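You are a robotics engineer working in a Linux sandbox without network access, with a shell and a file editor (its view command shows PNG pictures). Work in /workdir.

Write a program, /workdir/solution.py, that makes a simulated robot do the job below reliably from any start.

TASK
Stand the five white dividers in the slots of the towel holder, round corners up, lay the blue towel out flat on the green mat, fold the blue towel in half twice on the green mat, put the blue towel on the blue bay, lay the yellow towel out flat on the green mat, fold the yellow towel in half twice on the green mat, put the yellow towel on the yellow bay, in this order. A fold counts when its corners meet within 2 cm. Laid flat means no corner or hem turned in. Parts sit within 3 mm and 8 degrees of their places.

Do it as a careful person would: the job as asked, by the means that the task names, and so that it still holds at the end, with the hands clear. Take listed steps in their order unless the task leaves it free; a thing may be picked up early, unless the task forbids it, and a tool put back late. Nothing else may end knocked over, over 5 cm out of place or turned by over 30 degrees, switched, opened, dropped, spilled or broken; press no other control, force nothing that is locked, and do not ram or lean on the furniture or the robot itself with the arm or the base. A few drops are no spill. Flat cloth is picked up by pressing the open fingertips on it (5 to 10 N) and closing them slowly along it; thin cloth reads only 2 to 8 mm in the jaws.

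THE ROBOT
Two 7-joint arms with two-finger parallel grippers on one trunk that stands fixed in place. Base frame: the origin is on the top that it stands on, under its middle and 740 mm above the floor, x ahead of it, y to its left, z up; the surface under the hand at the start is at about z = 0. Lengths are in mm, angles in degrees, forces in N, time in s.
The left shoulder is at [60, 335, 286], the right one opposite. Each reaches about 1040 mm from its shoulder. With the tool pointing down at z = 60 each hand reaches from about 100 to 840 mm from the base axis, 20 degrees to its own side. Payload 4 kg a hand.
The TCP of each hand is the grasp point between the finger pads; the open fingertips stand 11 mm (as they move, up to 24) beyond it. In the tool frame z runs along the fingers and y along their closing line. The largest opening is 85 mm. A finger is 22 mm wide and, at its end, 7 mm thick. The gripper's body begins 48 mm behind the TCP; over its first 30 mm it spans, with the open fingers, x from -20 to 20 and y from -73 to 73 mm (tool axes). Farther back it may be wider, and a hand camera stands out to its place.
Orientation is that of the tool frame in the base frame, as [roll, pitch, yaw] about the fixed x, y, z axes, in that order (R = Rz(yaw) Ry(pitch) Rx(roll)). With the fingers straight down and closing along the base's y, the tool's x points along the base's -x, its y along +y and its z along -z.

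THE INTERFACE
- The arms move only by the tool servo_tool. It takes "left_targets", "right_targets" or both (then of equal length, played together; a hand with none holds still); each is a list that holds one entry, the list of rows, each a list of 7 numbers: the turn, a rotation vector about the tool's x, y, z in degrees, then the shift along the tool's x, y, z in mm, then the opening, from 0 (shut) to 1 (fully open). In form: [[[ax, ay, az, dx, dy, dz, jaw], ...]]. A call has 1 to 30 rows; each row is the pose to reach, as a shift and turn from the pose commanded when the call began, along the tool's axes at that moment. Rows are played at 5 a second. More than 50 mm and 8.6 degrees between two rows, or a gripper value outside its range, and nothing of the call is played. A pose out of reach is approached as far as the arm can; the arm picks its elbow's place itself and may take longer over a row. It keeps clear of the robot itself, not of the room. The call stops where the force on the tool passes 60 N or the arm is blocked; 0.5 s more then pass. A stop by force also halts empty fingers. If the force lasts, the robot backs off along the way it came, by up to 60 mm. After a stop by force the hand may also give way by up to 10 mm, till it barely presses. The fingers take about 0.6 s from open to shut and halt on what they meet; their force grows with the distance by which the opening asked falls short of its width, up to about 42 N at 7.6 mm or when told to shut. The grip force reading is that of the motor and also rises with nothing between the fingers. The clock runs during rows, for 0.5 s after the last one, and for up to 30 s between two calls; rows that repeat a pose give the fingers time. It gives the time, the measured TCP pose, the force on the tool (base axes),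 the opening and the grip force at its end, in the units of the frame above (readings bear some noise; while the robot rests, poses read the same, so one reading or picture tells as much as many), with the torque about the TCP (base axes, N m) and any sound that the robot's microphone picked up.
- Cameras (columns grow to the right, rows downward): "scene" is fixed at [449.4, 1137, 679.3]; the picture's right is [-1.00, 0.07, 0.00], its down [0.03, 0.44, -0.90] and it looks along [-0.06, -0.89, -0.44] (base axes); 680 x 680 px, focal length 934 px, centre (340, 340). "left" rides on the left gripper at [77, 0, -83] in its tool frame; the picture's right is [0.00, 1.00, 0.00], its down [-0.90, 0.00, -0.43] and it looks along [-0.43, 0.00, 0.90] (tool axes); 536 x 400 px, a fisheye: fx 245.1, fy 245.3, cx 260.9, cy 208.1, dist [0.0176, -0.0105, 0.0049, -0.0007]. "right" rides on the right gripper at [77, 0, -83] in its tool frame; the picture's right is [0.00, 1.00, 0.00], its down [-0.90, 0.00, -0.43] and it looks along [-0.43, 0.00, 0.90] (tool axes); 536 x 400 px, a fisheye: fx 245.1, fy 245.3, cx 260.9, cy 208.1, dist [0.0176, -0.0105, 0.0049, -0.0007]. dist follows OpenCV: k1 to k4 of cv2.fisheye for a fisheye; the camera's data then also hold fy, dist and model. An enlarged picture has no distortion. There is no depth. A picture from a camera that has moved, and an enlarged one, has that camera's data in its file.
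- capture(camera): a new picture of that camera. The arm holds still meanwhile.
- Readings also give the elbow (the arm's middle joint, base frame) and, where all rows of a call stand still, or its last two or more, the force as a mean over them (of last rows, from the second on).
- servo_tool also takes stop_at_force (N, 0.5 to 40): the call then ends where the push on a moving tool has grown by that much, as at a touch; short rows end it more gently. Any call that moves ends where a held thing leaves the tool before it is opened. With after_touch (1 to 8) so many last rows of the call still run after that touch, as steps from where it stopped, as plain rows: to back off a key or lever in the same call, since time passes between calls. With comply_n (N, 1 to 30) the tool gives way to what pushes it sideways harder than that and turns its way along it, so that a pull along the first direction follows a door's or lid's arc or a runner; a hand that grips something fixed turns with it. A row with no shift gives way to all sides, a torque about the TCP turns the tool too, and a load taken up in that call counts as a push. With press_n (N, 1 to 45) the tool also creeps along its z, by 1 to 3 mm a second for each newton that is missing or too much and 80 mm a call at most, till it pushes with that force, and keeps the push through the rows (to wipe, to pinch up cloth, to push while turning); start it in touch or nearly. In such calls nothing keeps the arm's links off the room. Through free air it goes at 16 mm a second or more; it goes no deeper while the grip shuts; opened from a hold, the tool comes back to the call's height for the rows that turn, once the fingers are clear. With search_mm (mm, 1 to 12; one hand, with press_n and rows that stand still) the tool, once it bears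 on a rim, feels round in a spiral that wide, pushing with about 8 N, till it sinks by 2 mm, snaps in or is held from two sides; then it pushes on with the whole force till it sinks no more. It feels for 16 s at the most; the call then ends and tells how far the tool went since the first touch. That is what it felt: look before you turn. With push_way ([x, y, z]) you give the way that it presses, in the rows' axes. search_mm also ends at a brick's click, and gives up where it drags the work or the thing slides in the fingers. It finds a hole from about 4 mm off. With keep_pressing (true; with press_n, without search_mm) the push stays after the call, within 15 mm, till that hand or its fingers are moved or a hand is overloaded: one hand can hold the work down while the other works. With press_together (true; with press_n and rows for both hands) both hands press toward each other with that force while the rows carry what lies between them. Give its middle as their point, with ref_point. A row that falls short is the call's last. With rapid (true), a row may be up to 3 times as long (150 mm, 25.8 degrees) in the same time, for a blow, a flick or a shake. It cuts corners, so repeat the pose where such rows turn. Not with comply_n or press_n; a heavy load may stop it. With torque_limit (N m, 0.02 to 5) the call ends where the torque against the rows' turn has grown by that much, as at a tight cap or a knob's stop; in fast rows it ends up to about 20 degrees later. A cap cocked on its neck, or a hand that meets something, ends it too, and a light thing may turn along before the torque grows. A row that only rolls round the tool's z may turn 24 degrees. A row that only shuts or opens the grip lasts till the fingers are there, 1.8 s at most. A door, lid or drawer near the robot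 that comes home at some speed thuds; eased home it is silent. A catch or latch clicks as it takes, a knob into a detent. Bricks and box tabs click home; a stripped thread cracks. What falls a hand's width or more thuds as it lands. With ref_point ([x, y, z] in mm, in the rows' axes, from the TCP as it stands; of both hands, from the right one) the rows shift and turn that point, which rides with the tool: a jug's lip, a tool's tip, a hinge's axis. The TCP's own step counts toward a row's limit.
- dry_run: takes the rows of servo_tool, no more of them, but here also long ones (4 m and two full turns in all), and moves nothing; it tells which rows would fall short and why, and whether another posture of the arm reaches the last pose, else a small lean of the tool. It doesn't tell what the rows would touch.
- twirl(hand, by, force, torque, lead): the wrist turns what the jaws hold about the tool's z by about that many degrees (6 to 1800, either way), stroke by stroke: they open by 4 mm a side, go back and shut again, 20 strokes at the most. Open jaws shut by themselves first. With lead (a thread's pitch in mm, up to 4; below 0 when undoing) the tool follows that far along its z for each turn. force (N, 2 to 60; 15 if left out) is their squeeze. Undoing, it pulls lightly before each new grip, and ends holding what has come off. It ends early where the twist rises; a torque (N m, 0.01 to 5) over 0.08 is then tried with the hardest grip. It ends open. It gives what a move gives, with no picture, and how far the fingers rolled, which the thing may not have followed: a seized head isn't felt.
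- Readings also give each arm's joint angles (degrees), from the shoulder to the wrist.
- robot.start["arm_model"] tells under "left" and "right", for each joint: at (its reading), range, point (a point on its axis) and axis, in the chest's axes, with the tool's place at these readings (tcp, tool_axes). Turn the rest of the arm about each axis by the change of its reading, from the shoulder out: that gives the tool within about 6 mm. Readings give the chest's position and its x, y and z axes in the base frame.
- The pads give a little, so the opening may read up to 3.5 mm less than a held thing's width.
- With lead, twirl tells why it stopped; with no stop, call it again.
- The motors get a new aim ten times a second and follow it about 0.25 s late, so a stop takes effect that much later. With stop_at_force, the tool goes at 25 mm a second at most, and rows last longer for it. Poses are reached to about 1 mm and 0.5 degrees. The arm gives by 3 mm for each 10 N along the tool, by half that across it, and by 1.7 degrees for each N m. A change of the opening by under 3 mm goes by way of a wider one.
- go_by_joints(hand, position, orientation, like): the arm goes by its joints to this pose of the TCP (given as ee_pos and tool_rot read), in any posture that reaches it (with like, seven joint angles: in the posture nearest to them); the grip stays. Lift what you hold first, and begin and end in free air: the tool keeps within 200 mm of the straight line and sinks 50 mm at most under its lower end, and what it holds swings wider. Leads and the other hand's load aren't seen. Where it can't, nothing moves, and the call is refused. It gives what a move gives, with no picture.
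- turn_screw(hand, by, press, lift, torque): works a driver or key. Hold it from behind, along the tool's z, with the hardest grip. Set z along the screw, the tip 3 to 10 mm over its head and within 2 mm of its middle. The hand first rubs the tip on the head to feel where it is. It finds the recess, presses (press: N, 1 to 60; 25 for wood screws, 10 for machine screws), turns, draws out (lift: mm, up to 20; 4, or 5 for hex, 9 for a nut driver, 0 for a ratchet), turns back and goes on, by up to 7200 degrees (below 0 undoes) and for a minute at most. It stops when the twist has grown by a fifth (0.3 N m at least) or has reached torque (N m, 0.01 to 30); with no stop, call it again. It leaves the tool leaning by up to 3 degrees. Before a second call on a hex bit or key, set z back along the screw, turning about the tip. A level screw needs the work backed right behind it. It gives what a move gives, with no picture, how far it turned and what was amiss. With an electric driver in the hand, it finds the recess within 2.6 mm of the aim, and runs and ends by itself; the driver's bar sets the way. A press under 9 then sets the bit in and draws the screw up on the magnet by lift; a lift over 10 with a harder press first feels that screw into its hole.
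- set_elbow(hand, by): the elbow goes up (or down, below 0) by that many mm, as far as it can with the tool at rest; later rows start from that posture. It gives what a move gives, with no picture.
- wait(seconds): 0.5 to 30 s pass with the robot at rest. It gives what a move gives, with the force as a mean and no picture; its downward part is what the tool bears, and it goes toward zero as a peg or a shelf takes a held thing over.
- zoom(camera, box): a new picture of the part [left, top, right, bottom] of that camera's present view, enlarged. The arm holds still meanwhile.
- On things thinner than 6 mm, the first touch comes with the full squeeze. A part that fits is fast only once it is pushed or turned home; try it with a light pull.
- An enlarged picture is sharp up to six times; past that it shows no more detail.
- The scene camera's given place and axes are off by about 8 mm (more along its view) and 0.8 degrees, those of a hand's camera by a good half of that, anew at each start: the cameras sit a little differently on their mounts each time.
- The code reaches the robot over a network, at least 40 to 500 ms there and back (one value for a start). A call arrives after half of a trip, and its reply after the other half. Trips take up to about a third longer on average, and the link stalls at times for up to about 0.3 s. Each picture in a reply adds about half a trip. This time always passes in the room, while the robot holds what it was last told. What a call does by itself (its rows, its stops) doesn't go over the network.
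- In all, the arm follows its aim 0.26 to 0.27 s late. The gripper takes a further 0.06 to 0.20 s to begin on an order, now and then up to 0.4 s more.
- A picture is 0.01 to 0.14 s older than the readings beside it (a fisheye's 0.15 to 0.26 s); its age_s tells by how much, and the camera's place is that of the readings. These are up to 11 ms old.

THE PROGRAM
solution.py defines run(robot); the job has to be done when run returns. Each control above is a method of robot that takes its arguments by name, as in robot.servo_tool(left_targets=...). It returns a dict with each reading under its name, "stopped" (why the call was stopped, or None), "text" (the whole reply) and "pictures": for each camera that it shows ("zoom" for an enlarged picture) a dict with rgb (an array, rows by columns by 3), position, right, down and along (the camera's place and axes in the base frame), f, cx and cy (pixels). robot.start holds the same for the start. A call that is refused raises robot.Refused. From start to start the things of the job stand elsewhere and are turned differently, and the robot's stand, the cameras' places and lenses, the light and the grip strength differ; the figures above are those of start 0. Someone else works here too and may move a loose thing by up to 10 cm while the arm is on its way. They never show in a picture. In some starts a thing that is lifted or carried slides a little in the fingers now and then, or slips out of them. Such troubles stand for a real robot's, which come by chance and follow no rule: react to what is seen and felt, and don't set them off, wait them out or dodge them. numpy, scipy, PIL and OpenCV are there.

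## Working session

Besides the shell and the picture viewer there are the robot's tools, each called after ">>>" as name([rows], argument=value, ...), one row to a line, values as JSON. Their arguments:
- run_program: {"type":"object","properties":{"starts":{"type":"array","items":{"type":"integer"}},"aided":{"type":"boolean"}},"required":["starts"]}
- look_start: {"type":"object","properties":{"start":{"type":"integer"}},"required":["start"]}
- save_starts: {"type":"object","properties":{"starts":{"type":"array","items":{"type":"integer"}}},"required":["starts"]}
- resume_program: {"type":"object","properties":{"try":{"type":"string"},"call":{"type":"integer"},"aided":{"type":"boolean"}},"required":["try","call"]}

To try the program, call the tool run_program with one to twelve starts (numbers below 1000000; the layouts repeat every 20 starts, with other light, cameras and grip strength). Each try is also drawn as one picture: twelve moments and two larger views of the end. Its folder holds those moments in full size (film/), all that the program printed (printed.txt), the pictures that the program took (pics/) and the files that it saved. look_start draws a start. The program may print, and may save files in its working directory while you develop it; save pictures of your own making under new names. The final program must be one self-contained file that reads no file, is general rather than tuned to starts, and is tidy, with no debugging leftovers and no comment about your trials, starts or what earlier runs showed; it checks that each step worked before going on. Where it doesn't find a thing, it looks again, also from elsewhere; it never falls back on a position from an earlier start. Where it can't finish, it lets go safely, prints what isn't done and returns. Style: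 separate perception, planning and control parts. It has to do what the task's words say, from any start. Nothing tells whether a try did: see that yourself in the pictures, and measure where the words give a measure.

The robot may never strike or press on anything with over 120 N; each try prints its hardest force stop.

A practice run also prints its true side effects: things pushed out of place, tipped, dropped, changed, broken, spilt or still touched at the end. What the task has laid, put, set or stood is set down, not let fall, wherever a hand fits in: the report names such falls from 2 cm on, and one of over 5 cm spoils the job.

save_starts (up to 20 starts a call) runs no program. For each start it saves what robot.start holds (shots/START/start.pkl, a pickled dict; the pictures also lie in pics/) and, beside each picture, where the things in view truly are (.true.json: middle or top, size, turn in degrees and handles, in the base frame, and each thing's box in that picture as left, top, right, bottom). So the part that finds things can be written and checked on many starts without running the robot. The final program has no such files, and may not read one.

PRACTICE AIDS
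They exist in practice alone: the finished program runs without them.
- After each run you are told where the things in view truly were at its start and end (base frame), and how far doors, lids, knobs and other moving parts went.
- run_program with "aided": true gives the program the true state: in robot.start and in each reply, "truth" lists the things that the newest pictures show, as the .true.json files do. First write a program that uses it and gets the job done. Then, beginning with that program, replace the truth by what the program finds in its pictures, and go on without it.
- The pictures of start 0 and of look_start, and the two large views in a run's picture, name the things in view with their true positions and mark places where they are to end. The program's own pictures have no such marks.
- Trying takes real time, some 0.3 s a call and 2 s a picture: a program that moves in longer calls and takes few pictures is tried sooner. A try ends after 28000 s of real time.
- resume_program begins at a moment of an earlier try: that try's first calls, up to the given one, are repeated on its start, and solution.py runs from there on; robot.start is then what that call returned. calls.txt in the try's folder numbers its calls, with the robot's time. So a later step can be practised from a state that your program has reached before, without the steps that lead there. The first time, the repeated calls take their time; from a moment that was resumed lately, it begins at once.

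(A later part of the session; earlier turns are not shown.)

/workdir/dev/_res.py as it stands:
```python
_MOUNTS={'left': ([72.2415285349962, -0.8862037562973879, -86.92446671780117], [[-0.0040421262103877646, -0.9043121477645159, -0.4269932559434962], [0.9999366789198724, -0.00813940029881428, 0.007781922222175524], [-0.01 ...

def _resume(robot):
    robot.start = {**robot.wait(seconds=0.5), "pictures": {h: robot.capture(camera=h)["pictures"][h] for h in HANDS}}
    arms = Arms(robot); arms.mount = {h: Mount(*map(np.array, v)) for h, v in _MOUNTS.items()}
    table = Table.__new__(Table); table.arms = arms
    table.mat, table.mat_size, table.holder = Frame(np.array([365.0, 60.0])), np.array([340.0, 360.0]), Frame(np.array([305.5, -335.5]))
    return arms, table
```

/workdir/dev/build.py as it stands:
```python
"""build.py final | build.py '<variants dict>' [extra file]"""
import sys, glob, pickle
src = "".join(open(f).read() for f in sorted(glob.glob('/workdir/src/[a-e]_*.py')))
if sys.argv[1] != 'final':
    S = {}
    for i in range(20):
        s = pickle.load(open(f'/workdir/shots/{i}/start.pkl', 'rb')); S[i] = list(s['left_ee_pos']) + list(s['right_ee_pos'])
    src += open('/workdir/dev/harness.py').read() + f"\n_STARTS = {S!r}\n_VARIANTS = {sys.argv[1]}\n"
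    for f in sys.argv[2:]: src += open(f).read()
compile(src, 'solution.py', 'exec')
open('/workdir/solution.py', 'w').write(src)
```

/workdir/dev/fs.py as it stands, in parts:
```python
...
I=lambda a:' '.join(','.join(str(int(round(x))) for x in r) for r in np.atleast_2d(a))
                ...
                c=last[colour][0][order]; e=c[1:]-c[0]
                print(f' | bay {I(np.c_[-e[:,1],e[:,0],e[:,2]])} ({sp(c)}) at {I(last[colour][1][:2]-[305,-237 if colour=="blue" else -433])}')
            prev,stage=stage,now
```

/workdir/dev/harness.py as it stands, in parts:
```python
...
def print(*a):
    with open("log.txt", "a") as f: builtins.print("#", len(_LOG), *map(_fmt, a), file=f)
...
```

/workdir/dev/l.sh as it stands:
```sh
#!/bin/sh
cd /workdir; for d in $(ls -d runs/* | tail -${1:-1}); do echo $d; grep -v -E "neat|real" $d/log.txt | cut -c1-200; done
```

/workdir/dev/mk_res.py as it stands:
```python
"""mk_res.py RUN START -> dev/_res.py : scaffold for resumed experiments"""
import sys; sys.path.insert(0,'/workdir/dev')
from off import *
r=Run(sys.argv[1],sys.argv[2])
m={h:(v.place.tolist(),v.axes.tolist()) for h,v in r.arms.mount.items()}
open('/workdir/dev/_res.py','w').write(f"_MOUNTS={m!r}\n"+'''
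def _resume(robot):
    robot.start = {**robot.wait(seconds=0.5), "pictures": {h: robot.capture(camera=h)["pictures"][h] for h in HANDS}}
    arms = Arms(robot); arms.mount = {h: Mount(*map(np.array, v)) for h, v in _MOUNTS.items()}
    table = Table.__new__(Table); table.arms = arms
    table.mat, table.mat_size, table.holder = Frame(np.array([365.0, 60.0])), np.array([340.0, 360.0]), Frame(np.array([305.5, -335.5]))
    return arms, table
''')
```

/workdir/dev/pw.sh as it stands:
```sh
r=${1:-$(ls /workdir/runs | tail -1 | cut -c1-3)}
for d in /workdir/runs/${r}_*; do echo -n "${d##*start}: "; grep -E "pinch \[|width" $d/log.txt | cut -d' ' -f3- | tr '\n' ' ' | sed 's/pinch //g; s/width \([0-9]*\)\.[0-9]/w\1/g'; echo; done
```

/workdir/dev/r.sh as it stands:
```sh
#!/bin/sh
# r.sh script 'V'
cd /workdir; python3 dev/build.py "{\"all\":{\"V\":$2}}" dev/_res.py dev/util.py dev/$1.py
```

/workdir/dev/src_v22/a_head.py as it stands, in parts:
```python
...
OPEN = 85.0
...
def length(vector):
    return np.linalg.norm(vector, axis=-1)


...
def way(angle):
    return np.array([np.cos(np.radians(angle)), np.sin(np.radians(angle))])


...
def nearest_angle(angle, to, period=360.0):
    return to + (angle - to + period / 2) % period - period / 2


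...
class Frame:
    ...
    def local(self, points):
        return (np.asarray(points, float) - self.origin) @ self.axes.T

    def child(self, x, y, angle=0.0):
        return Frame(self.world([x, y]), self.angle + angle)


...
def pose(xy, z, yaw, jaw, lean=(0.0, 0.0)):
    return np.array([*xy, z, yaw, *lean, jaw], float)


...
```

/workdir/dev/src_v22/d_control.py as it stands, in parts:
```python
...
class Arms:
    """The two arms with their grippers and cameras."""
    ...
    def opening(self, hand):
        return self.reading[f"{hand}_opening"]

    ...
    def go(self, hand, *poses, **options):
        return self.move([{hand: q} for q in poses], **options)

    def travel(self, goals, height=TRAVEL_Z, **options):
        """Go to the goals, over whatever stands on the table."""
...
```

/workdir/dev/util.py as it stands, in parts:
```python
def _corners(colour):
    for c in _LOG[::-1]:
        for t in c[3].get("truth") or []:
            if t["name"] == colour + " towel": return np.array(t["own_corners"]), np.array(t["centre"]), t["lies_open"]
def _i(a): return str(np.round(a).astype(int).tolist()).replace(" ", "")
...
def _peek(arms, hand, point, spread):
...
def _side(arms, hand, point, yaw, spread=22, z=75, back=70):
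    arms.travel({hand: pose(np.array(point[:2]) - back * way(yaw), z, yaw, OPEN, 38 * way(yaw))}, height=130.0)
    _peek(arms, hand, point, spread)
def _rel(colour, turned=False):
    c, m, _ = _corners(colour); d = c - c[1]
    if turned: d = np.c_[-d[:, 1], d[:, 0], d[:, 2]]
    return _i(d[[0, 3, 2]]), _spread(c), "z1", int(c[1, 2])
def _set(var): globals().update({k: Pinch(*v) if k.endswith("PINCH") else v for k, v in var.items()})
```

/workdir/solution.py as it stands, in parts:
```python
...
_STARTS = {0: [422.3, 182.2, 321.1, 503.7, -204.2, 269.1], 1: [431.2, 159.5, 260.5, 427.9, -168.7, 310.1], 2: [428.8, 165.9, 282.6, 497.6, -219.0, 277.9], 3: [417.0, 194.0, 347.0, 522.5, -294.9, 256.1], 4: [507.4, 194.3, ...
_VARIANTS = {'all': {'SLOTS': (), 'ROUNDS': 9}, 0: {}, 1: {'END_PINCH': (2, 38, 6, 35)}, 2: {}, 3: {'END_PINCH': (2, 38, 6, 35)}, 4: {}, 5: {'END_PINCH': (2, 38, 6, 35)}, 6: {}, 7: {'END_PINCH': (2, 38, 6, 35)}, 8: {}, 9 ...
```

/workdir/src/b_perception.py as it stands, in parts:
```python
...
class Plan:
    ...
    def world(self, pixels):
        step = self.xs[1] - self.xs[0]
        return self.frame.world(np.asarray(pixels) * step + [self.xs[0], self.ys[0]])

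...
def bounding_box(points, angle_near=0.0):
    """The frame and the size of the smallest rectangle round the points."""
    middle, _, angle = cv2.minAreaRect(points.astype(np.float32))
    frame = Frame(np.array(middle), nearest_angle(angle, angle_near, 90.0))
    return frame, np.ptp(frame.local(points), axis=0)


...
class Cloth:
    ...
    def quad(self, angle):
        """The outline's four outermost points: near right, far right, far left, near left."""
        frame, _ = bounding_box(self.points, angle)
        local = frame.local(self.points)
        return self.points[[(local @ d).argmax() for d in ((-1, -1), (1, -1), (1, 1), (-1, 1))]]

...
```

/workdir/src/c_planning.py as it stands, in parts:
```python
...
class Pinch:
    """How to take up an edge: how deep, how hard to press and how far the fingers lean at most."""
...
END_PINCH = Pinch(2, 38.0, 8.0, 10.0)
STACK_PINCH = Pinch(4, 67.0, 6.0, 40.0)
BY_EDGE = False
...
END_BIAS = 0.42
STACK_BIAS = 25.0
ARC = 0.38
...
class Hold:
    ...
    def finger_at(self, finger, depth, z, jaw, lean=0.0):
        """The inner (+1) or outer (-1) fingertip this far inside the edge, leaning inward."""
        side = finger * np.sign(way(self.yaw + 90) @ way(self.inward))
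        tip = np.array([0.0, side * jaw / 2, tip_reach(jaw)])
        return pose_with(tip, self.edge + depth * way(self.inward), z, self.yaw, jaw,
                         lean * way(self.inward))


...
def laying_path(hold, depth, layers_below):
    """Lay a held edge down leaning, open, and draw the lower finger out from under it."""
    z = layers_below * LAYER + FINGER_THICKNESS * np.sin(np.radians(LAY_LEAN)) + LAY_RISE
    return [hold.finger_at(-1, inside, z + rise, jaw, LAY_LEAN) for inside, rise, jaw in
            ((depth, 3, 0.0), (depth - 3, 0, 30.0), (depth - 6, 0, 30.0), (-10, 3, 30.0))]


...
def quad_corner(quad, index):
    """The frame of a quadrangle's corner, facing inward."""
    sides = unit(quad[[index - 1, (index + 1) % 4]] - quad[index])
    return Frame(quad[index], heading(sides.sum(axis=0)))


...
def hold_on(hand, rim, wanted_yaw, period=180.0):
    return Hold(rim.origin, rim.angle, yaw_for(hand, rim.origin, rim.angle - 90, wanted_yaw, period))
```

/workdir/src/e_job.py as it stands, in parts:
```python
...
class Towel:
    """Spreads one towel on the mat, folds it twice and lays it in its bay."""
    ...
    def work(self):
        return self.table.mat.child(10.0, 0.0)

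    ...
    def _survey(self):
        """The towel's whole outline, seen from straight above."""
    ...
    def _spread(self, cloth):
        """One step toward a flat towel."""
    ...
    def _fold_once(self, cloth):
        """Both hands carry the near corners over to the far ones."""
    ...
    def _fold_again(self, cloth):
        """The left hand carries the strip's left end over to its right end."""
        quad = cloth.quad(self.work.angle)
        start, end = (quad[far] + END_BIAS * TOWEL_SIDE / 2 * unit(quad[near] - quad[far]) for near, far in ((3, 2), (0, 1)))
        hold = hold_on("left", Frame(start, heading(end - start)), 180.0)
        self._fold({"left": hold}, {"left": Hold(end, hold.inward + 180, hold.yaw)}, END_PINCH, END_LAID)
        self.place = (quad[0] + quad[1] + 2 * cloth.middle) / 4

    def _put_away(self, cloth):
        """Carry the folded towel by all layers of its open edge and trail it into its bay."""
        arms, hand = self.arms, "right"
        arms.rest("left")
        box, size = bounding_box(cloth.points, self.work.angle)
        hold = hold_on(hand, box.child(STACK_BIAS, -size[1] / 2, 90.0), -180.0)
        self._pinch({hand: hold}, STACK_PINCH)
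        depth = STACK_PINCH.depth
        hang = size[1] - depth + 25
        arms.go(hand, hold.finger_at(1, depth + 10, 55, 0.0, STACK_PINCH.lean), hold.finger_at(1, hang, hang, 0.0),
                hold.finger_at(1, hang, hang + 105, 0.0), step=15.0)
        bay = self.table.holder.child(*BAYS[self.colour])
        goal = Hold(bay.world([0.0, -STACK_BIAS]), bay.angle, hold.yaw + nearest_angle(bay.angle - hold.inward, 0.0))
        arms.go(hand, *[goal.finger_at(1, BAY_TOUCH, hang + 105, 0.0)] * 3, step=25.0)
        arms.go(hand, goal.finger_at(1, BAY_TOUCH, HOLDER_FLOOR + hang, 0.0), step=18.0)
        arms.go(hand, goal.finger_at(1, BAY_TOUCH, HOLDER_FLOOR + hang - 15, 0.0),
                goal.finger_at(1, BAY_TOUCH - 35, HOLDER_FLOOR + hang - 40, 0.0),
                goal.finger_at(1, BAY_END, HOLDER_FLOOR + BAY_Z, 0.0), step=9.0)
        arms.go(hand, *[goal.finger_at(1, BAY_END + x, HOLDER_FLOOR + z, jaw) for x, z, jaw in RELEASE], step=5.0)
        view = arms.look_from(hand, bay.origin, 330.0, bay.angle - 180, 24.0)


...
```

>>> run_program(starts=[0,1,2,3,4,5], aided=true)

```text
start 0: the program ran to its end; ended at 564 s after 212 calls; force stops 0; side effects: none; picture: runs/038_start0/film.png
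truly, at the start (base frame, mm): white divider middle [599.0, -442.0, 44.0], turned 18.0 degrees; white divider middle [586.0, -402.0, 44.0], turned 18.0 degrees; white divider middle [573.0, -362.0, 44.0], turned 18.0 degrees; white divider middle [560.0, -322.0, 44.0], turned 18.0 degrees; white divider middle [547.0, -282.0, 44.0], turned 18.0 degrees; blue towel middle [281.0, 348.0, 23.0], its own corners [[221.0, 386.0, 3.0], [297.0, 330.0, 4.0], [364.0, 234.0, 12.0], [226.0, 411.0, 38.0]], 27% lying open; green mat top [365.0, 60.0, 0.0], turned -90.0 degrees; blue bay top [305.0, -237.0, 12.0], turned -90.0 degrees; yellow towel middle [481.0, 348.0, 23.0], its own corners [[421.0, 386.0, 3.0], [497.0, 330.0, 4.0], [566.0, 236.0, 12.0], [426.0, 409.0, 37.0]], 27% lying open; yellow bay top [305.0, -433.0, 12.0], turned -90.0 degrees; divider stand middle [573.0, -362.0, 9.0], turned 18.0 degrees; wooden towel holder middle [315.0, -335.0, 13.0], turned -90.0 degrees
truly, at the end (base frame, mm): white divider middle [599.0, -442.0, 44.0], turned 18.0 degrees; white divider middle [586.0, -402.0, 44.0], turned 18.0 degrees; white divider middle [573.0, -362.0, 44.0], turned 18.0 degrees; white divider middle [560.0, -322.0, 44.0], turned 18.0 degrees; white divider middle [547.0, -282.0, 44.0], turned 18.0 degrees; blue towel middle [300.0, -242.0, 24.0], its own corners [[233.0, -305.0, 22.0], [221.0, -300.0, 23.0], [240.0, -292.0, 33.0], [235.0, -303.0, 15.0]], 27% lying open; green mat top [365.0, 60.0, 0.0], turned -90.0 degrees; blue bay top [305.0, -237.0, 12.0], turned -90.0 degrees; yellow towel middle [301.0, -436.0, 24.0], its own corners [[235.0, -493.0, 15.0], [224.0, -488.0, 23.0], [222.0, -486.0, 29.0], [238.0, -497.0, 35.0]], 27% lying open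; yellow bay top [305.0, -433.0, 12.0], turned -90.0 degrees; divider stand middle [573.0, -362.0, 9.0], turned 18.0 degrees; wooden towel holder middle [315.0, -335.0, 13.0], turned -90.0 degrees

start 1: the program ran to its end; ended at 581 s after 207 calls; force stops 0; side effects: none; picture: runs/038_start1/film.png
truly, at the start (base frame, mm): white divider middle [578.0, -422.0, 44.0], turned -9.0 degrees; white divider middle [584.0, -380.0, 44.0], turned -9.0 degrees; white divider middle [591.0, -339.0, 44.0], turned -9.0 degrees; white divider middle [598.0, -297.0, 44.0], turned -9.0 degrees; white divider middle [605.0, -256.0, 44.0], turned -9.0 degrees; blue towel middle [281.0, 348.0, 23.0], its own corners [[221.0, 386.0, 3.0], [297.0, 330.0, 4.0], [364.0, 234.0, 12.0], [226.0, 411.0, 38.0]], 27% lying open; green mat top [365.0, 60.0, 0.0], turned -90.0 degrees; blue bay top [305.0, -237.0, 12.0], turned -90.0 degrees; yellow towel middle [481.0, 348.0, 23.0], its own corners [[421.0, 386.0, 3.0], [497.0, 330.0, 4.0], [566.0, 236.0, 12.0], [426.0, 409.0, 37.0]], 27% lying open; yellow bay top [305.0, -433.0, 12.0], turned -90.0 degrees; wooden towel holder middle [315.0, -335.0, 13.0], turned -90.0 degrees; divider stand middle [591.0, -339.0, 9.0], turned -9.0 degrees
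truly, at the end (base frame, mm): white divider middle [578.0, -422.0, 44.0], turned -9.0 degrees; white divider middle [584.0, -380.0, 44.0], turned -9.0 degrees; white divider middle [591.0, -339.0, 44.0], turned -9.0 degrees; white divider middle [598.0, -297.0, 44.0], turned -9.0 degrees; white divider middle [605.0, -256.0, 44.0], turned -9.0 degrees; blue towel middle [372.0, 55.0, 4.0], its own corners [[239.0, 189.0, 10.0], [475.0, 183.0, 3.0], [507.0, -86.0, 3.0], [234.0, -74.0, 3.0]], 100% lying open; green mat top [365.0, 60.0, 0.0], turned -90.0 degrees; blue bay top [305.0, -237.0, 12.0], turned -90.0 degrees; yellow towel middle [481.0, 348.0, 23.0], its own corners [[421.0, 386.0, 3.0], [497.0, 330.0, 4.0], [566.0, 236.0, 12.0], [426.0, 409.0, 37.0]], 27% lying open; yellow bay top [305.0, -433.0, 12.0], turned -90.0 degrees; wooden towel holder middle [315.0, -335.0, 13.0], turned -90.0 degrees; divider stand middle [591.0, -339.0, 9.0], turned -9.0 degrees

start 2: the program ran to its end; ended at 577 s after 220 calls; force stops 0; side effects: none; picture: runs/038_start2/film.png
truly, at the start (base frame, mm): white divider middle [542.0, -426.0, 44.0], turned -4.0 degrees; white divider middle [545.0, -384.0, 44.0], turned -4.0 degrees; white divider middle [548.0, -342.0, 44.0], turned -4.0 degrees; white divider middle [551.0, -300.0, 44.0], turned -4.0 degrees; white divider middle [553.0, -258.0, 44.0], turned -4.0 degrees; blue towel middle [281.0, 348.0, 23.0], its own corners [[221.0, 386.0, 3.0], [297.0, 330.0, 4.0], [364.0, 234.0, 12.0], [226.0, 411.0, 38.0]], 27% lying open; green mat top [365.0, 60.0, 0.0], turned -90.0 degrees; blue bay top [305.0, -237.0, 12.0], turned -90.0 degrees; yellow towel middle [481.0, 348.0,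 23.0], its own corners [[421.0, 386.0, 3.0], [497.0, 330.0, 4.0], [566.0, 236.0, 12.0], [426.0, 409.0, 37.0]], 27% lying open; yellow bay top [305.0, -433.0, 12.0], turned -90.0 degrees; divider stand middle [548.0, -342.0, 9.0], turned -4.0 degrees; wooden towel holder middle [315.0, -335.0, 13.0], turned -90.0 degrees
truly, at the end (base frame, mm): white divider middle [542.0, -426.0, 44.0], turned -4.0 degrees; white divider middle [545.0, -384.0, 44.0], turned -4.0 degrees; white divider middle [548.0, -342.0, 44.0], turned -4.0 degrees; white divider middle [551.0, -300.0, 44.0], turned -4.0 degrees; white divider middle [553.0, -258.0, 44.0], turned -4.0 degrees; blue towel middle [297.0, -239.0, 24.0], its own corners [[241.0, -302.0, 15.0], [227.0, -306.0, 22.0], [225.0, -302.0, 26.0], [236.0, -295.0, 33.0]], 27% lying open; green mat top [365.0, 60.0, 0.0], turned -90.0 degrees; blue bay top [305.0, -237.0, 12.0], turned -90.0 degrees; yellow towel middle [294.0, -439.0, 23.0], its own corners [[232.0, -493.0, 15.0], [216.0, -493.0, 21.0], [219.0, -496.0, 27.0], [233.0, -499.0, 35.0]], 27% lying open; yellow bay top [305.0, -433.0, 12.0], turned -90.0 degrees; divider stand middle [548.0, -342.0, 9.0], turned -4.0 degrees; wooden towel holder middle [315.0, -335.0, 13.0], turned -90.0 degrees

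start 3: the program ran to its end; ended at 513 s after 198 calls; force stops 0; side effects: none; picture: runs/038_start3/film.png
truly, at the start (base frame, mm): white divider middle [599.0, -400.0, 44.0], turned -1.0 degrees; white divider middle [600.0, -358.0, 44.0], turned -1.0 degrees; white divider middle [600.0, -316.0, 44.0], turned -1.0 degrees; white divider middle [601.0, -274.0, 44.0], turned -1.0 degrees; white divider middle [602.0, -232.0, 44.0], turned -1.0 degrees; blue towel middle [281.0, 348.0, 23.0], its own corners [[221.0, 386.0, 3.0], [297.0, 330.0, 4.0], [364.0, 234.0, 12.0], [226.0, 411.0, 38.0]], 27% lying open; green mat top [365.0, 60.0, 0.0], turned -90.0 degrees; blue bay top [305.0, -237.0, 12.0], turned -90.0 degrees; yellow towel middle [481.0, 348.0, 23.0], its own corners [[421.0, 386.0, 3.0], [497.0, 330.0, 4.0], [566.0, 236.0, 12.0], [426.0, 409.0, 37.0]], 27% lying open; yellow bay top [305.0, -433.0, 12.0], turned -90.0 degrees; divider stand middle [600.0, -316.0, 9.0], turned -1.0 degrees; wooden towel holder middle [315.0, -335.0, 13.0], turned -90.0 degrees
truly, at the end (base frame, mm): white divider middle [599.0, -400.0, 44.0], turned -1.0 degrees; white divider middle [600.0, -358.0, 44.0], turned -1.0 degrees; white divider middle [600.0, -316.0, 44.0], turned -1.0 degrees; white divider middle [601.0, -274.0, 44.0], turned -1.0 degrees; white divider middle [602.0, -232.0, 44.0], turned -1.0 degrees; blue towel middle [301.0, -242.0, 24.0], its own corners [[235.0, -297.0, 15.0], [221.0, -292.0, 21.0], [226.0, -299.0, 29.0], [236.0, -302.0, 36.0]], 28% lying open; green mat top [365.0, 60.0, 0.0], turned -90.0 degrees; blue bay top [305.0, -237.0, 12.0], turned -90.0 degrees; yellow towel middle [302.0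, -439.0, 25.0], its own corners [[235.0, -491.0, 15.0], [219.0, -485.0, 22.0], [228.0, -496.0, 28.0], [229.0, -489.0, 33.0]], 27% lying open; yellow bay top [305.0, -433.0, 12.0], turned -90.0 degrees; wooden towel holder middle [315.0, -335.0, 13.0], turned -90.0 degrees; divider stand middle [600.0, -316.0, 9.0], turned -1.0 degrees

start 4: the program ran to its end; ended at 587 s after 212 calls; force stops 0; side effects: none; picture: runs/038_start4/film.png
truly, at the start (base frame, mm): white divider middle [559.0, -425.0, 44.0], turned 7.0 degrees; white divider middle [554.0, -383.0, 44.0], turned 7.0 degrees; white divider middle [548.0, -342.0, 44.0], turned 7.0 degrees; white divider middle [543.0, -300.0, 44.0], turned 7.0 degrees; white divider middle [538.0, -258.0, 44.0], turned 7.0 degrees; blue towel middle [281.0, 348.0, 23.0], its own corners [[221.0, 386.0, 3.0], [297.0, 330.0, 4.0], [364.0, 234.0, 12.0], [226.0, 411.0, 38.0]], 27% lying open; green mat top [365.0, 60.0, 0.0], turned -90.0 degrees; blue bay top [305.0, -237.0, 12.0], turned -90.0 degrees; yellow towel middle [481.0, 348.0, 23.0], its own corners [[421.0, 386.0, 3.0], [497.0, 330.0, 4.0], [566.0, 236.0, 12.0], [426.0, 409.0, 37.0]], 27% lying open; yellow bay top [305.0, -433.0, 12.0], turned -90.0 degrees; divider stand middle [548.0, -342.0, 9.0], turned 7.0 degrees; wooden towel holder middle [315.0, -335.0, 13.0], turned -90.0 degrees
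truly, at the end (base frame, mm): white divider middle [559.0, -425.0, 44.0], turned 7.0 degrees; white divider middle [554.0, -383.0, 44.0], turned 7.0 degrees; white divider middle [548.0, -342.0, 44.0], turned 7.0 degrees; white divider middle [543.0, -300.0, 44.0], turned 7.0 degrees; white divider middle [538.0, -258.0, 44.0], turned 7.0 degrees; blue towel middle [302.0, -243.0, 25.0], its own corners [[224.0, -295.0, 20.0], [219.0, -296.0, 25.0], [235.0, -297.0, 34.0], [234.0, -293.0, 15.0]], 27% lying open; green mat top [365.0, 60.0, 0.0], turned -90.0 degrees; blue bay top [305.0, -237.0, 12.0], turned -90.0 degrees; yellow towel middle [310.0, -439.0, 24.0], its own corners [[290.0, -519.0, 15.0], [225.0, -490.0, 17.0], [227.0, -489.0, 26.0], [233.0, -490.0, 35.0]], 29% lying open; yellow bay top [305.0, -433.0, 12.0], turned -90.0 degrees; divider stand middle [548.0, -342.0, 9.0], turned 7.0 degrees; wooden towel holder middle [315.0, -335.0, 13.0], turned -90.0 degrees

start 5: the program ran to its end; ended at 695 s after 256 calls; force stops 0; side effects: none; picture: runs/038_start5/film.png
truly, at the start (base frame, mm): white divider middle [565.0, -410.0, 44.0], turned -21.0 degrees; white divider middle [580.0, -370.0, 44.0], turned -21.0 degrees; white divider middle [595.0, -331.0, 44.0], turned -21.0 degrees; white divider middle [610.0, -292.0, 44.0], turned -21.0 degrees; white divider middle [624.0, -253.0, 44.0], turned -21.0 degrees; blue towel middle [281.0, 348.0, 23.0], its own corners [[221.0, 386.0, 3.0], [297.0, 330.0, 4.0], [364.0, 234.0, 12.0], [226.0, 411.0, 38.0]], 27% lying open; green mat top [365.0, 60.0, 0.0], turned -90.0 degrees; blue bay top [305.0, -237.0, 12.0], turned -90.0 degrees; yellow towel middle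 [481.0, 348.0, 23.0], its own corners [[421.0, 386.0, 3.0], [497.0, 330.0, 4.0], [566.0, 236.0, 12.0], [426.0, 409.0, 37.0]], 27% lying open; yellow bay top [305.0, -433.0, 12.0], turned -90.0 degrees; divider stand middle [595.0, -331.0, 9.0], turned -21.0 degrees; wooden towel holder middle [315.0, -335.0, 13.0], turned -90.0 degrees
truly, at the end (base frame, mm): white divider middle [565.0, -410.0, 44.0], turned -21.0 degrees; white divider middle [580.0, -370.0, 44.0], turned -21.0 degrees; white divider middle [595.0, -331.0, 44.0], turned -21.0 degrees; white divider middle [610.0, -292.0, 44.0], turned -21.0 degrees; white divider middle [624.0, -253.0, 44.0], turned -21.0 degrees; blue towel middle [306.0, -241.0, 27.0], its own corners [[230.0, -298.0, 15.0], [219.0, -295.0, 17.0], [238.0, -295.0, 28.0], [282.0, -319.0, 17.0]], 29% lying open; green mat top [365.0, 60.0, 0.0], turned -90.0 degrees; blue bay top [305.0, -237.0, 12.0], turned -90.0 degrees; yellow towel middle [438.0, 58.0, 8.0], its own corners [[501.0, -65.0, 19.0], [504.0, -72.0, 8.0], [512.0, 194.0, 3.0], [506.0, 167.0, 13.0]], 52% lying open; yellow bay top [305.0, -433.0, 12.0], turned -90.0 degrees; divider stand middle [595.0, -331.0, 9.0], turned -21.0 degrees; wooden towel holder middle [315.0, -335.0, 13.0], turned -90.0 degrees
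```

```bash
cd /workdir; python3 dev/fs.py - | sed "s/'SLOTS': (), 'ROUNDS': 9//"; sh dev/pw.sh | cut -c1-200
```

```text
== 0 {}
  b fl #91 z 3,3,3,9 | half 5,2,15 11,-13,15 | #109 6,1,8 1,-15,3 -10,-3,18 (17) | bay 2,-2,7 -3,-14,8 -11,5,18 (21) at -5,-5
  y fll #181 z 13,3,10,12 | half -6,3,15 4,-13,2 | #199 -2,-2,10 -1,-10,17 1,3,21 (13) | bay -5,-11,8 -7,-13,14 4,3,20 (19) at -4,-3
== 1 {, 'END_PINCH': (2, 38, 6, 35)}
    # 207 CRASH Traceback (most recent call last):
    <run_path>.Setback: the blue towel could not be finished
== 2 {}
  b fll #102 z 3,3,16,19 | half 0,1,19 12,-7,-5 | #121 3,-3,11 0,-13,16 -9,-4,20 (13) | bay 4,-14,7 0,-16,11 -7,-5,18 (16) at -8,-2
  y fll #188 z 3,3,12,6 | half -1,-5,18 10,-17,3 | #206 3,-8,7 8,-10,14 1,-3,19 (13) | bay 0,-16,6 3,-13,12 6,1,20 (18) at -11,-6
== 3 {, 'END_PINCH': (2, 38, 6, 35)}
  b fl #91 z 3,3,12,3 | half -1,-2,17 10,-17,3 | #109 2,-4,9 8,-3,17 1,1,21 (9) | bay -5,-14,6 2,-9,14 5,1,21 (18) at -4,-5
  y fl #167 z 3,3,15,10 | half -4,-6,18 13,-21,-3 | #185 -2,-9,11 8,3,15 -3,-4,17 (16) | bay -6,-16,7 5,-7,13 -2,-6,18 (17) at -3,-6
== 4 {}
  b fl #91 z 3,5,3,11 | half 5,-1,13 3,-17,17 | #111 7,-2,5 8,-13,6 3,-3,19 (15) | bay 2,-10,5 3,-15,10 4,1,19 (16) at -3,-6
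  y fll #179 z 3,3,15,3 | half -7,4,22 5,-15,5 | #198 -2,-2,12 -1,-5,19 -5,0,27 (6) | bay -29,-65,2 -30,-63,11 -29,-57,20 (71) at 5,-6
== 5 {, 'END_PINCH': (2, 38, 6, 35)}
    # 256 CRASH Traceback (most recent call last):
    <run_path>.Setback: the yellow towel could not be finished
  b fll #104 z 15,3,3,13 | half 5,-1,12 12,-13,14 | #121 7,-4,7 5,-17,7 -6,-4,17 (18) | bay -21,-52,-2 -24,-63,0 -24,-44,11 (67) at 1,-4
  y fl #176 z 3,3,11,3 | half -3,-7,17 14,-19,3 | #194 -1,-9,13 3,-2,20 -7,37,24 (46)
  y sfll #251 z 8,3,9,3  y  #251 z 8,3,9,30: [3.1] [6.7] w251 [3.9 3.8] w237 [4.6 3.5] [8.7] [13.4] [3.2] [7.1] w264 [2.8 4.7] w218 [3.8 2.8] w242 [2.4 4.4] [8.2] [13.4] 
1: [3.7] [5.6] w259 [2.9 4.3] w228 [2.7] [7.2] w220 [3.6 4.3] w226 [4.7] [10.4] w229 [7.8] [6.0] w176 [2.8 4.4] w221 [4.1 4.4] w217 
2: [3.5] [4.8] w274 [2.7 3.9] w223 [2.5 4.5] w223 [4.1 4.7] [10.4] [12.2] [3.4] [3.0] w261 [2.9 4.5] w225 [2.6 5.4] w222 [2.8 4.3] [6.8] [15.1] 
3: [3.2] [13.4] w271 [3.7 4.7] w228 [3.0 5.2] [7.6] [15.5] [3.6] [6.7] w243 [3.5 4.8] w227 [3.8 4.8] [8.5] [17.2] 
4: [3.0] [6.3] w261 [4.8 3.4] w240 [4.8 3.7] [7.7] [15.4] [3.1] [6.7] w254 [3.6 4.8] w223 [3.1 4.9] w221 [3.8 5.0] [8.1] [11.4] 
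5: [2.8] [6.6] w291 [4.3 4.2] w242 [3.5 3.4] w226 [4.5 4.1] [8.8] [10.6] [3.5] [4.8] w252 [3.3 4.3] w223 [4.7 4.6] [4.7] [4.6] [7.6] w287 [2.4 4.9] w214 [4.6 6.8] w228 [3.9 3.9] 
```

```bash
cd /workdir && python3 - <<'E'
import sys; sys.path.insert(0,'dev'); from ed import *
sub(J,'''        box, size = bounding_box(cloth.points, self.work.angle)
        hold = hold_on(hand, box.child(STACK_BIAS, -size[1] / 2, 90.0), -180.0)''','''        box, size = bounding_box(cloth.points, self.work.angle + STACK_WAY)
        hold = hold_on(hand, box.child(-size[0] / 2, STACK_BIAS), STACK_WAY - 270.0)''',
'hang = size[1] - depth + 25','hang = size[0] - depth + 25','bay.world([0.0, -STACK_BIAS])','bay.world([0.0, STACK_BIAS])','nearest_angle(bay.angle - hold.inward, 0.0)','nearest_angle(bay.angle - hold.inward, -135.0)')
sub(C,'STACK_BIAS = 25.0','STACK_WAY, STACK_BIAS = 180.0, 22.0','Pinch(4, 67.0, 6.0, 40.0)','Pinch(4, 60.0, 7.0, 20.0)')
sub('dev/util.py','if turned: d = np.c_[-d[:, 1], d[:, 0], d[:, 2]]','if turned: d = np.c_[-d[:, 1], d[:, 0], d[:, 2]] if STACK_WAY == 90 else d * [-1, -1, 1]')
sub('dev/fs.py','''print(f' | bay {I(np.c_[-e[:,1],e[:,0],e[:,2]])}''','''e=np.c_[-e[:,1],e[:,0],e[:,2]] if c[:,1].mean()<last[colour][1][1] else e*[-1,-1,1]
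                print(f' | bay {I(e)}''')
E
python3 dev/mk_res.py 025 20; sh dev/r.sh x_away '{}'
```

```text
(no output)
```

>>> resume_program(try="025_start20", call=110, aided=true)

```text
start 20: the program ran to its end; ended at 285 s after 22 calls; force stops 0; side effects: none; picture: runs/039_start20/film.png
truly, at the start (base frame, mm): white divider middle [599.0, -442.0, 44.0], turned 18.0 degrees; white divider middle [586.0, -402.0, 44.0], turned 18.0 degrees; white divider middle [573.0, -362.0, 44.0], turned 18.0 degrees; white divider middle [560.0, -322.0, 44.0], turned 18.0 degrees; white divider middle [547.0, -282.0, 44.0], turned 18.0 degrees; blue towel middle [281.0, 348.0, 23.0], its own corners [[221.0, 386.0, 3.0], [297.0, 330.0, 4.0], [364.0, 234.0, 12.0], [226.0, 411.0, 38.0]], 27% lying open; green mat top [365.0, 60.0, 0.0], turned -90.0 degrees; blue bay top [305.0, -237.0, 12.0], turned -90.0 degrees; yellow towel middle [481.0, 348.0, 23.0], its own corners [[421.0, 386.0, 3.0], [497.0, 330.0, 4.0], [566.0, 236.0, 12.0], [426.0, 409.0, 37.0]], 27% lying open; yellow bay top [305.0, -433.0, 12.0], turned -90.0 degrees; divider stand middle [573.0, -362.0, 9.0], turned 18.0 degrees; wooden towel holder middle [315.0, -335.0, 13.0], turned -90.0 degrees
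truly, at the end (base frame, mm): white divider middle [599.0, -442.0, 44.0], turned 18.0 degrees; white divider middle [586.0, -402.0, 44.0], turned 18.0 degrees; white divider middle [573.0, -362.0, 44.0], turned 18.0 degrees; white divider middle [560.0, -322.0, 44.0], turned 18.0 degrees; white divider middle [547.0, -282.0, 44.0], turned 18.0 degrees; blue towel middle [301.0, -233.0, 24.0], its own corners [[229.0, -181.0, 21.0], [225.0, -178.0, 15.0], [233.0, -188.0, 41.0], [237.0, -170.0, 21.0]], 27% lying open; green mat top [365.0, 60.0, 0.0], turned -90.0 degrees; blue bay top [305.0, -237.0, 12.0], turned -90.0 degrees; yellow towel middle [481.0, 348.0, 23.0], its own corners [[421.0, 386.0, 3.0], [497.0, 330.0, 4.0], [566.0, 236.0, 12.0], [426.0, 409.0, 37.0]], 27% lying open; yellow bay top [305.0, -433.0, 12.0], turned -90.0 degrees; wooden towel holder middle [315.0, -335.0, 13.0], turned -90.0 degrees; divider stand middle [573.0, -362.0, 9.0], turned 18.0 degrees
```

```bash
cd /workdir && sh dev/l.sh 1; python3 dev/v.py pics -:20:peek,_put_away 038:1:_survey 300 6
```

```text
runs/039_start20
# 0 variant 19 {'V': {}}
# 7 quarter [[-6,-2,6],[-6,-13,8],[-5,0,29]] [14 29] z1 3
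# 11 pinch [14.8]
# 19 bay [[-4,3,6],[-12,-8,6],[-8,10,26]] [18 28] z1 15 [301,-233,24]
18 tiles
```

View /workdir/pics/sheet.jpg

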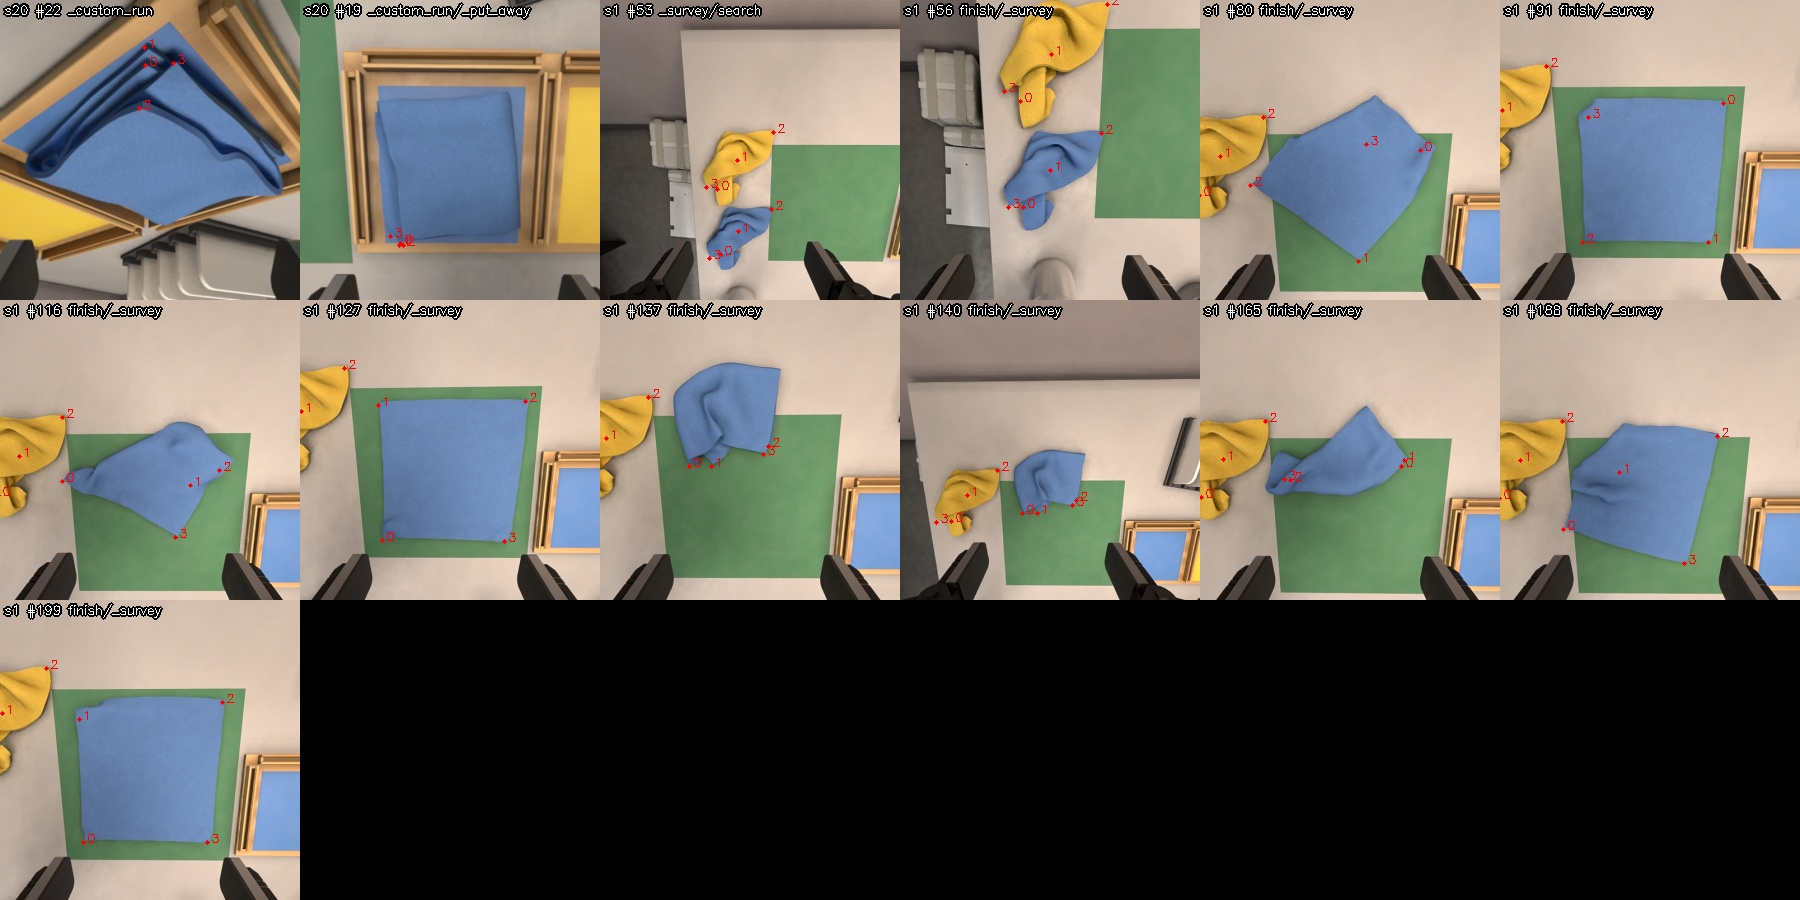

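```bash
cd /workdir && cat > dev/x_soft.py <<'E'
_row0 = Arms._row
_SHUT = [0.0]
def _row1(origin, q):
    r = _row0(origin, q); r[6] = max(r[6], _SHUT[0] / OPEN); return r
Arms._row = staticmethod(_row1)
def _custom_run(robot):
    _set(V)
    arms, table = _resume(robot)
    colour = V.get("colour", "blue")
    towel = Towel(arms, table, colour); towel.place = np.array([375.0, 60])
    cloth = towel._survey(); c, mid, _ = _corners(colour)
    order = [int(((c - mid)[:, :2] @ q).argmax()) for q in ((1, -1), (-1, -1), (-1, 1), (1, 1))]
    _SHUT[0] = V["shut"][0]
    towel._fold_once(cloth); towel.folds = 1; cloth = towel._survey()
    c = _corners(colour)[0][order]; print("half", _i([c[1] - c[0], c[2] - c[3]]))
    _SHUT[0] = V["shut"][1]
    towel._fold_again(cloth); towel.folds = 2; cloth = towel._survey()
    c = _corners(colour)[0][order]; print("quarter", _i(c[1:] - c[0]), _spread(c))
    _SHUT[0] = V["shut"][2]
    towel._put_away(cloth); c = _corners(colour)[0][order]; d = c[1:] - c[0]
    print("bay", _i(np.c_[-d[:, 1], d[:, 0], d[:, 2]] if STACK_WAY == 90 else d * [-1, -1, 1]), _spread(c))
    _side(arms, "right", [300, -237, 20], -40, 22, z=130, back=100)
E
python3 dev/mk_res.py 036 10; sh dev/r.sh x_soft '{"shut":(9,17,26),"STACK_WAY":90,"STACK_BIAS":-22,"STACK_PINCH":(4,67,7,20)}'
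```

```text
(no output)
```

>>> resume_program(try="036_start10", call=96, aided=true)

```text
start 10: the program ran to its end; ended at 337 s after 42 calls; force stops 0; side effects: none; picture: runs/040_start10/film.png
truly, at the start (base frame, mm): white divider middle [570.0, -441.0, 44.0], turned 3.0 degrees; white divider middle [567.0, -399.0, 44.0], turned 3.0 degrees; white divider middle [565.0, -357.0, 44.0], turned 3.0 degrees; white divider middle [562.0, -315.0, 44.0], turned 3.0 degrees; white divider middle [560.0, -273.0, 44.0], turned 3.0 degrees; blue towel middle [281.0, 348.0, 23.0], its own corners [[221.0, 386.0, 3.0], [297.0, 330.0, 4.0], [364.0, 234.0, 12.0], [226.0, 411.0, 38.0]], 27% lying open; green mat top [365.0, 60.0, 0.0], turned -90.0 degrees; blue bay top [305.0, -237.0, 12.0], turned -90.0 degrees; yellow towel middle [481.0, 348.0, 23.0], its own corners [[421.0, 386.0, 3.0], [497.0, 330.0, 4.0], [566.0, 236.0, 12.0], [426.0, 409.0, 37.0]], 27% lying open; yellow bay top [305.0, -433.0, 12.0], turned -90.0 degrees; wooden towel holder middle [315.0, -335.0, 13.0], turned -90.0 degrees; divider stand middle [565.0, -357.0, 9.0], turned 3.0 degrees
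truly, at the end (base frame, mm): white divider middle [570.0, -441.0, 44.0], turned 3.0 degrees; white divider middle [567.0, -399.0, 44.0], turned 3.0 degrees; white divider middle [565.0, -357.0, 44.0], turned 3.0 degrees; white divider middle [562.0, -315.0, 44.0], turned 3.0 degrees; white divider middle [560.0, -273.0, 44.0], turned 3.0 degrees; blue towel middle [450.0, 37.0, 11.0], its own corners [[509.0, -74.0, 12.0], [522.0, -65.0, 8.0], [517.0, 63.0, 24.0], [511.0, 27.0, 14.0]], 38% lying open; green mat top [365.0, 60.0, 0.0], turned -90.0 degrees; blue bay top [305.0, -237.0, 12.0], turned -90.0 degrees; yellow towel middle [481.0, 348.0, 23.0], its own corners [[421.0, 386.0, 3.0], [497.0, 330.0, 4.0], [566.0, 236.0, 12.0], [426.0, 409.0, 37.0]], 27% lying open; yellow bay top [305.0, -433.0, 12.0], turned -90.0 degrees; wooden towel holder middle [315.0, -335.0, 13.0], turned -90.0 degrees; divider stand middle [565.0, -357.0, 9.0], turned 3.0 degrees
```

```bash
cd /workdir && sh dev/l.sh 1; python3 dev/v.py pics -:10:_survey,peek,_put_away 340 5 nomark
```

```text
runs/040_start10
# 0 variant 5 {'V': {'shut': (9, 17, 26), 'STACK_WAY': 90, 'STACK_BIAS': -22, 'STACK_PINCH': (4, 67, 7, 20)}}
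# 12 pinch [6.7 6.8]
# 18 half [[-8,-2,5],[3,-14,16]]
# 21 pinch [17.0]
# 26 quarter [[-8,-2,5],[-8,92,1],[0,127,11]] [129 129]
# 31 pinch [24.6]
# 39 bay [[9,-13,4],[-92,-11,6],[-128,-5,16]] [137 137]
10 tiles
```

View /workdir/pics/sheet.jpg

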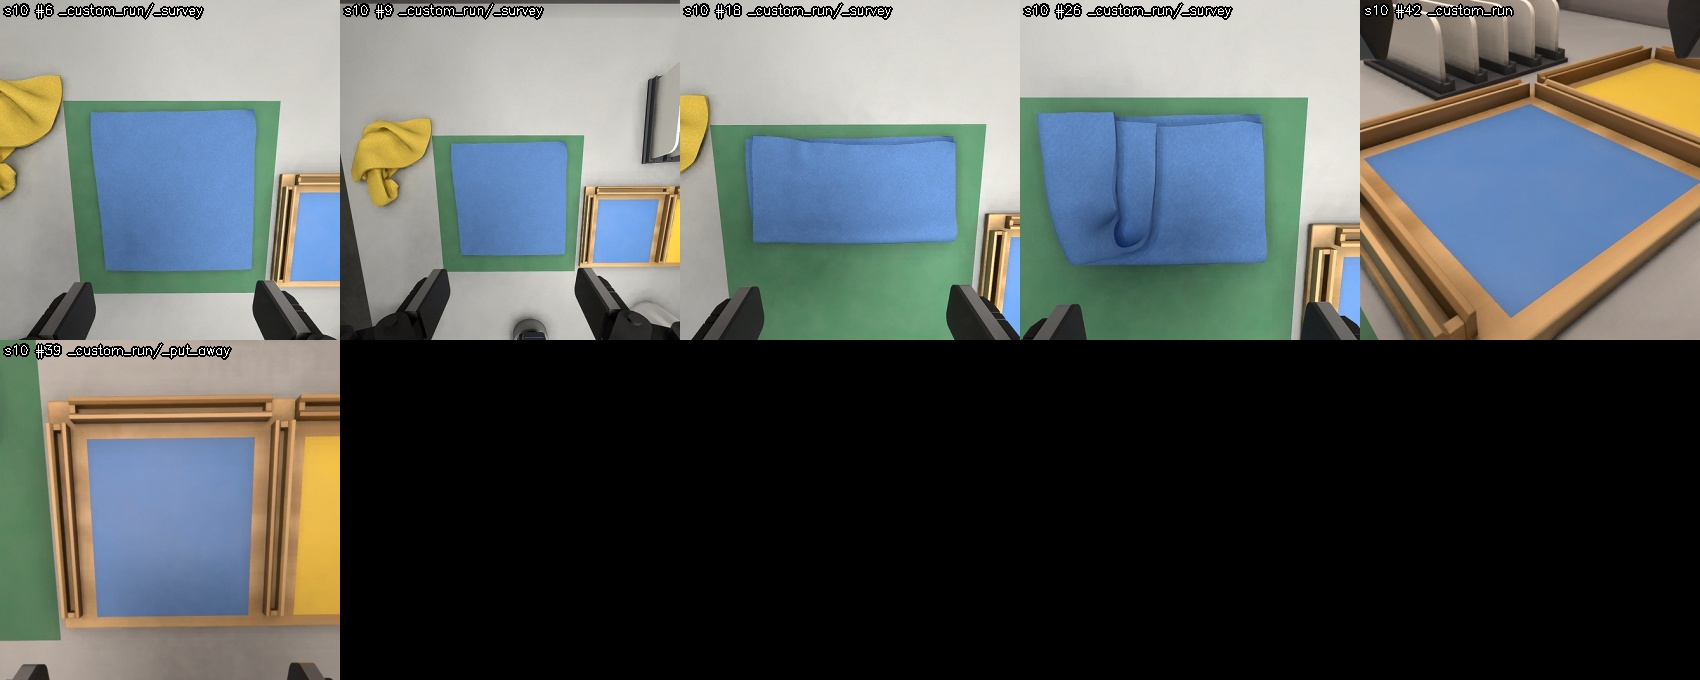

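```bash
cd /workdir && cat > dev/x_page.py <<'E'
def _custom_run(robot):
    arms, table = _resume(robot)
    towel = Towel(arms, table, "blue"); towel.place = np.array([375.0, 60])
    cloth = towel._survey(); quad = cloth.quad(0.0); corner = quad_corner(quad, 0); hand = "left"
    hold = hold_on(hand, corner, 135.0)
    k = length(_corners("blue")[0][:, :2] - quad[0]).argmin()
    point = [*corner.world([25, 0]), 18]
    def peek(tag):
        _peek(arms, "right", point, 11); c = _corners("blue")[0][k]
        print(tag, corner.local(c[:2]), c[2], arms.opening(hand))
    at = lambda d, z, jaw, lean: hold.finger_at(-1, d, z, jaw, lean)
    arms.travel({hand: at(-10, 40, 45.0, 14)}, height=130.0); arms.go(hand, at(-10, 4, 45.0, 14), step=12.0)
    arms.travel({"right": pose(np.array(point[:2]) - 120 * way(135), 85, -225, OPEN, 46 * way(135))}, height=130.0)
    arms.go(hand, *[at(-10, 4, 45.0, 14)] * 4, at(V["push"], 4, 45.0, 14), step=3.0, press_n=4.0); peek("pushed")
    for stage in V["stages"]:
        arms.go(hand, *[at(*p) for p in stage], step=4.0); peek(str(stage[-1]))
    arms.go(hand, hold.finger_at(1, 52, 45, 0.0), step=15.0); peek("lifted")
    arms.go(hand, *laying_path(hold, 42, 0), step=7.0); peek("out")
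E
sh dev/r.sh x_page '{"push":6,"stages":[[(13,10,45,14)],[(28,22,45,14)],[(42,24,45,20)],[(50,10,45,25)],[(50,10,0,25),(50,10,0,25)]]}'
```

```text
(no output)
```

>>> resume_program(try="036_start10", call=96, aided=true)

```text
start 10: the program ran to its end; ended at 276 s after 36 calls; force stops 0; side effects: none; picture: runs/041_start10/film.png
truly, at the start (base frame, mm): white divider middle [570.0, -441.0, 44.0], turned 3.0 degrees; white divider middle [567.0, -399.0, 44.0], turned 3.0 degrees; white divider middle [565.0, -357.0, 44.0], turned 3.0 degrees; white divider middle [562.0, -315.0, 44.0], turned 3.0 degrees; white divider middle [560.0, -273.0, 44.0], turned 3.0 degrees; blue towel middle [281.0, 348.0, 23.0], its own corners [[221.0, 386.0, 3.0], [297.0, 330.0, 4.0], [364.0, 234.0, 12.0], [226.0, 411.0, 38.0]], 27% lying open; green mat top [365.0, 60.0, 0.0], turned -90.0 degrees; blue bay top [305.0, -237.0, 12.0], turned -90.0 degrees; yellow towel middle [481.0, 348.0, 23.0], its own corners [[421.0, 386.0, 3.0], [497.0, 330.0, 4.0], [566.0, 236.0, 12.0], [426.0, 409.0, 37.0]], 27% lying open; yellow bay top [305.0, -433.0, 12.0], turned -90.0 degrees; wooden towel holder middle [315.0, -335.0, 13.0], turned -90.0 degrees; divider stand middle [565.0, -357.0, 9.0], turned 3.0 degrees
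truly, at the end (base frame, mm): white divider middle [570.0, -441.0, 44.0], turned 3.0 degrees; white divider middle [567.0, -399.0, 44.0], turned 3.0 degrees; white divider middle [565.0, -357.0, 44.0], turned 3.0 degrees; white divider middle [562.0, -315.0, 44.0], turned 3.0 degrees; white divider middle [560.0, -273.0, 44.0], turned 3.0 degrees; blue towel middle [381.0, 55.0, 3.0], its own corners [[250.0, -85.0, 3.0], [517.0, -72.0, 14.0], [517.0, 194.0, 3.0], [245.0, 187.0, 4.0]], 100% lying open; green mat top [365.0, 60.0, 0.0], turned -90.0 degrees; blue bay top [305.0, -237.0, 12.0], turned -90.0 degrees; yellow towel middle [481.0, 348.0, 23.0], its own corners [[421.0, 386.0, 3.0], [497.0, 330.0, 4.0], [566.0, 236.0, 12.0], [426.0, 409.0, 37.0]], 27% lying open; yellow bay top [305.0, -433.0, 12.0], turned -90.0 degrees; wooden towel holder middle [315.0, -335.0, 13.0], turned -90.0 degrees; divider stand middle [565.0, -357.0, 9.0], turned 3.0 degrees
```

```bash
cd /workdir && sh dev/l.sh 1; python3 dev/v.py pics -:10:peek 320 4 nomark
```

```text
runs/041_start10
# 0 variant 5 {'V': {'push': 6, 'stages': [[(13, 10, 45, 14)], [(28, 22, 45, 14)], [(42, 24, 45, 20)], [(50, 10, 45, 25)], [(50, 10, 0, 25), (50, 10, 0, 25)]]}}
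# 15 pushed [8.6 -1.3] 4.0 46.1
# 18 (13, 10, 45, 14) [15.7 -0.1] 10.0 45.4
# 21 (28, 22, 45, 14) [31.3 -0.5] 26.0 45.4
# 24 (42, 24, 45, 20) [44.5 -8.6] 43.0 45.4
# 27 (50, 10, 45, 25) [62.4 -1.3] 28.0 45.4
# 30 (50, 10, 0, 25) [41.1 -3.6] 29.0 3.2
# 33 lifted [51.7 -1.8] 66.0 3.2
# 36 out [3.7 -0.5] 3.0 30.3
8 tiles
```

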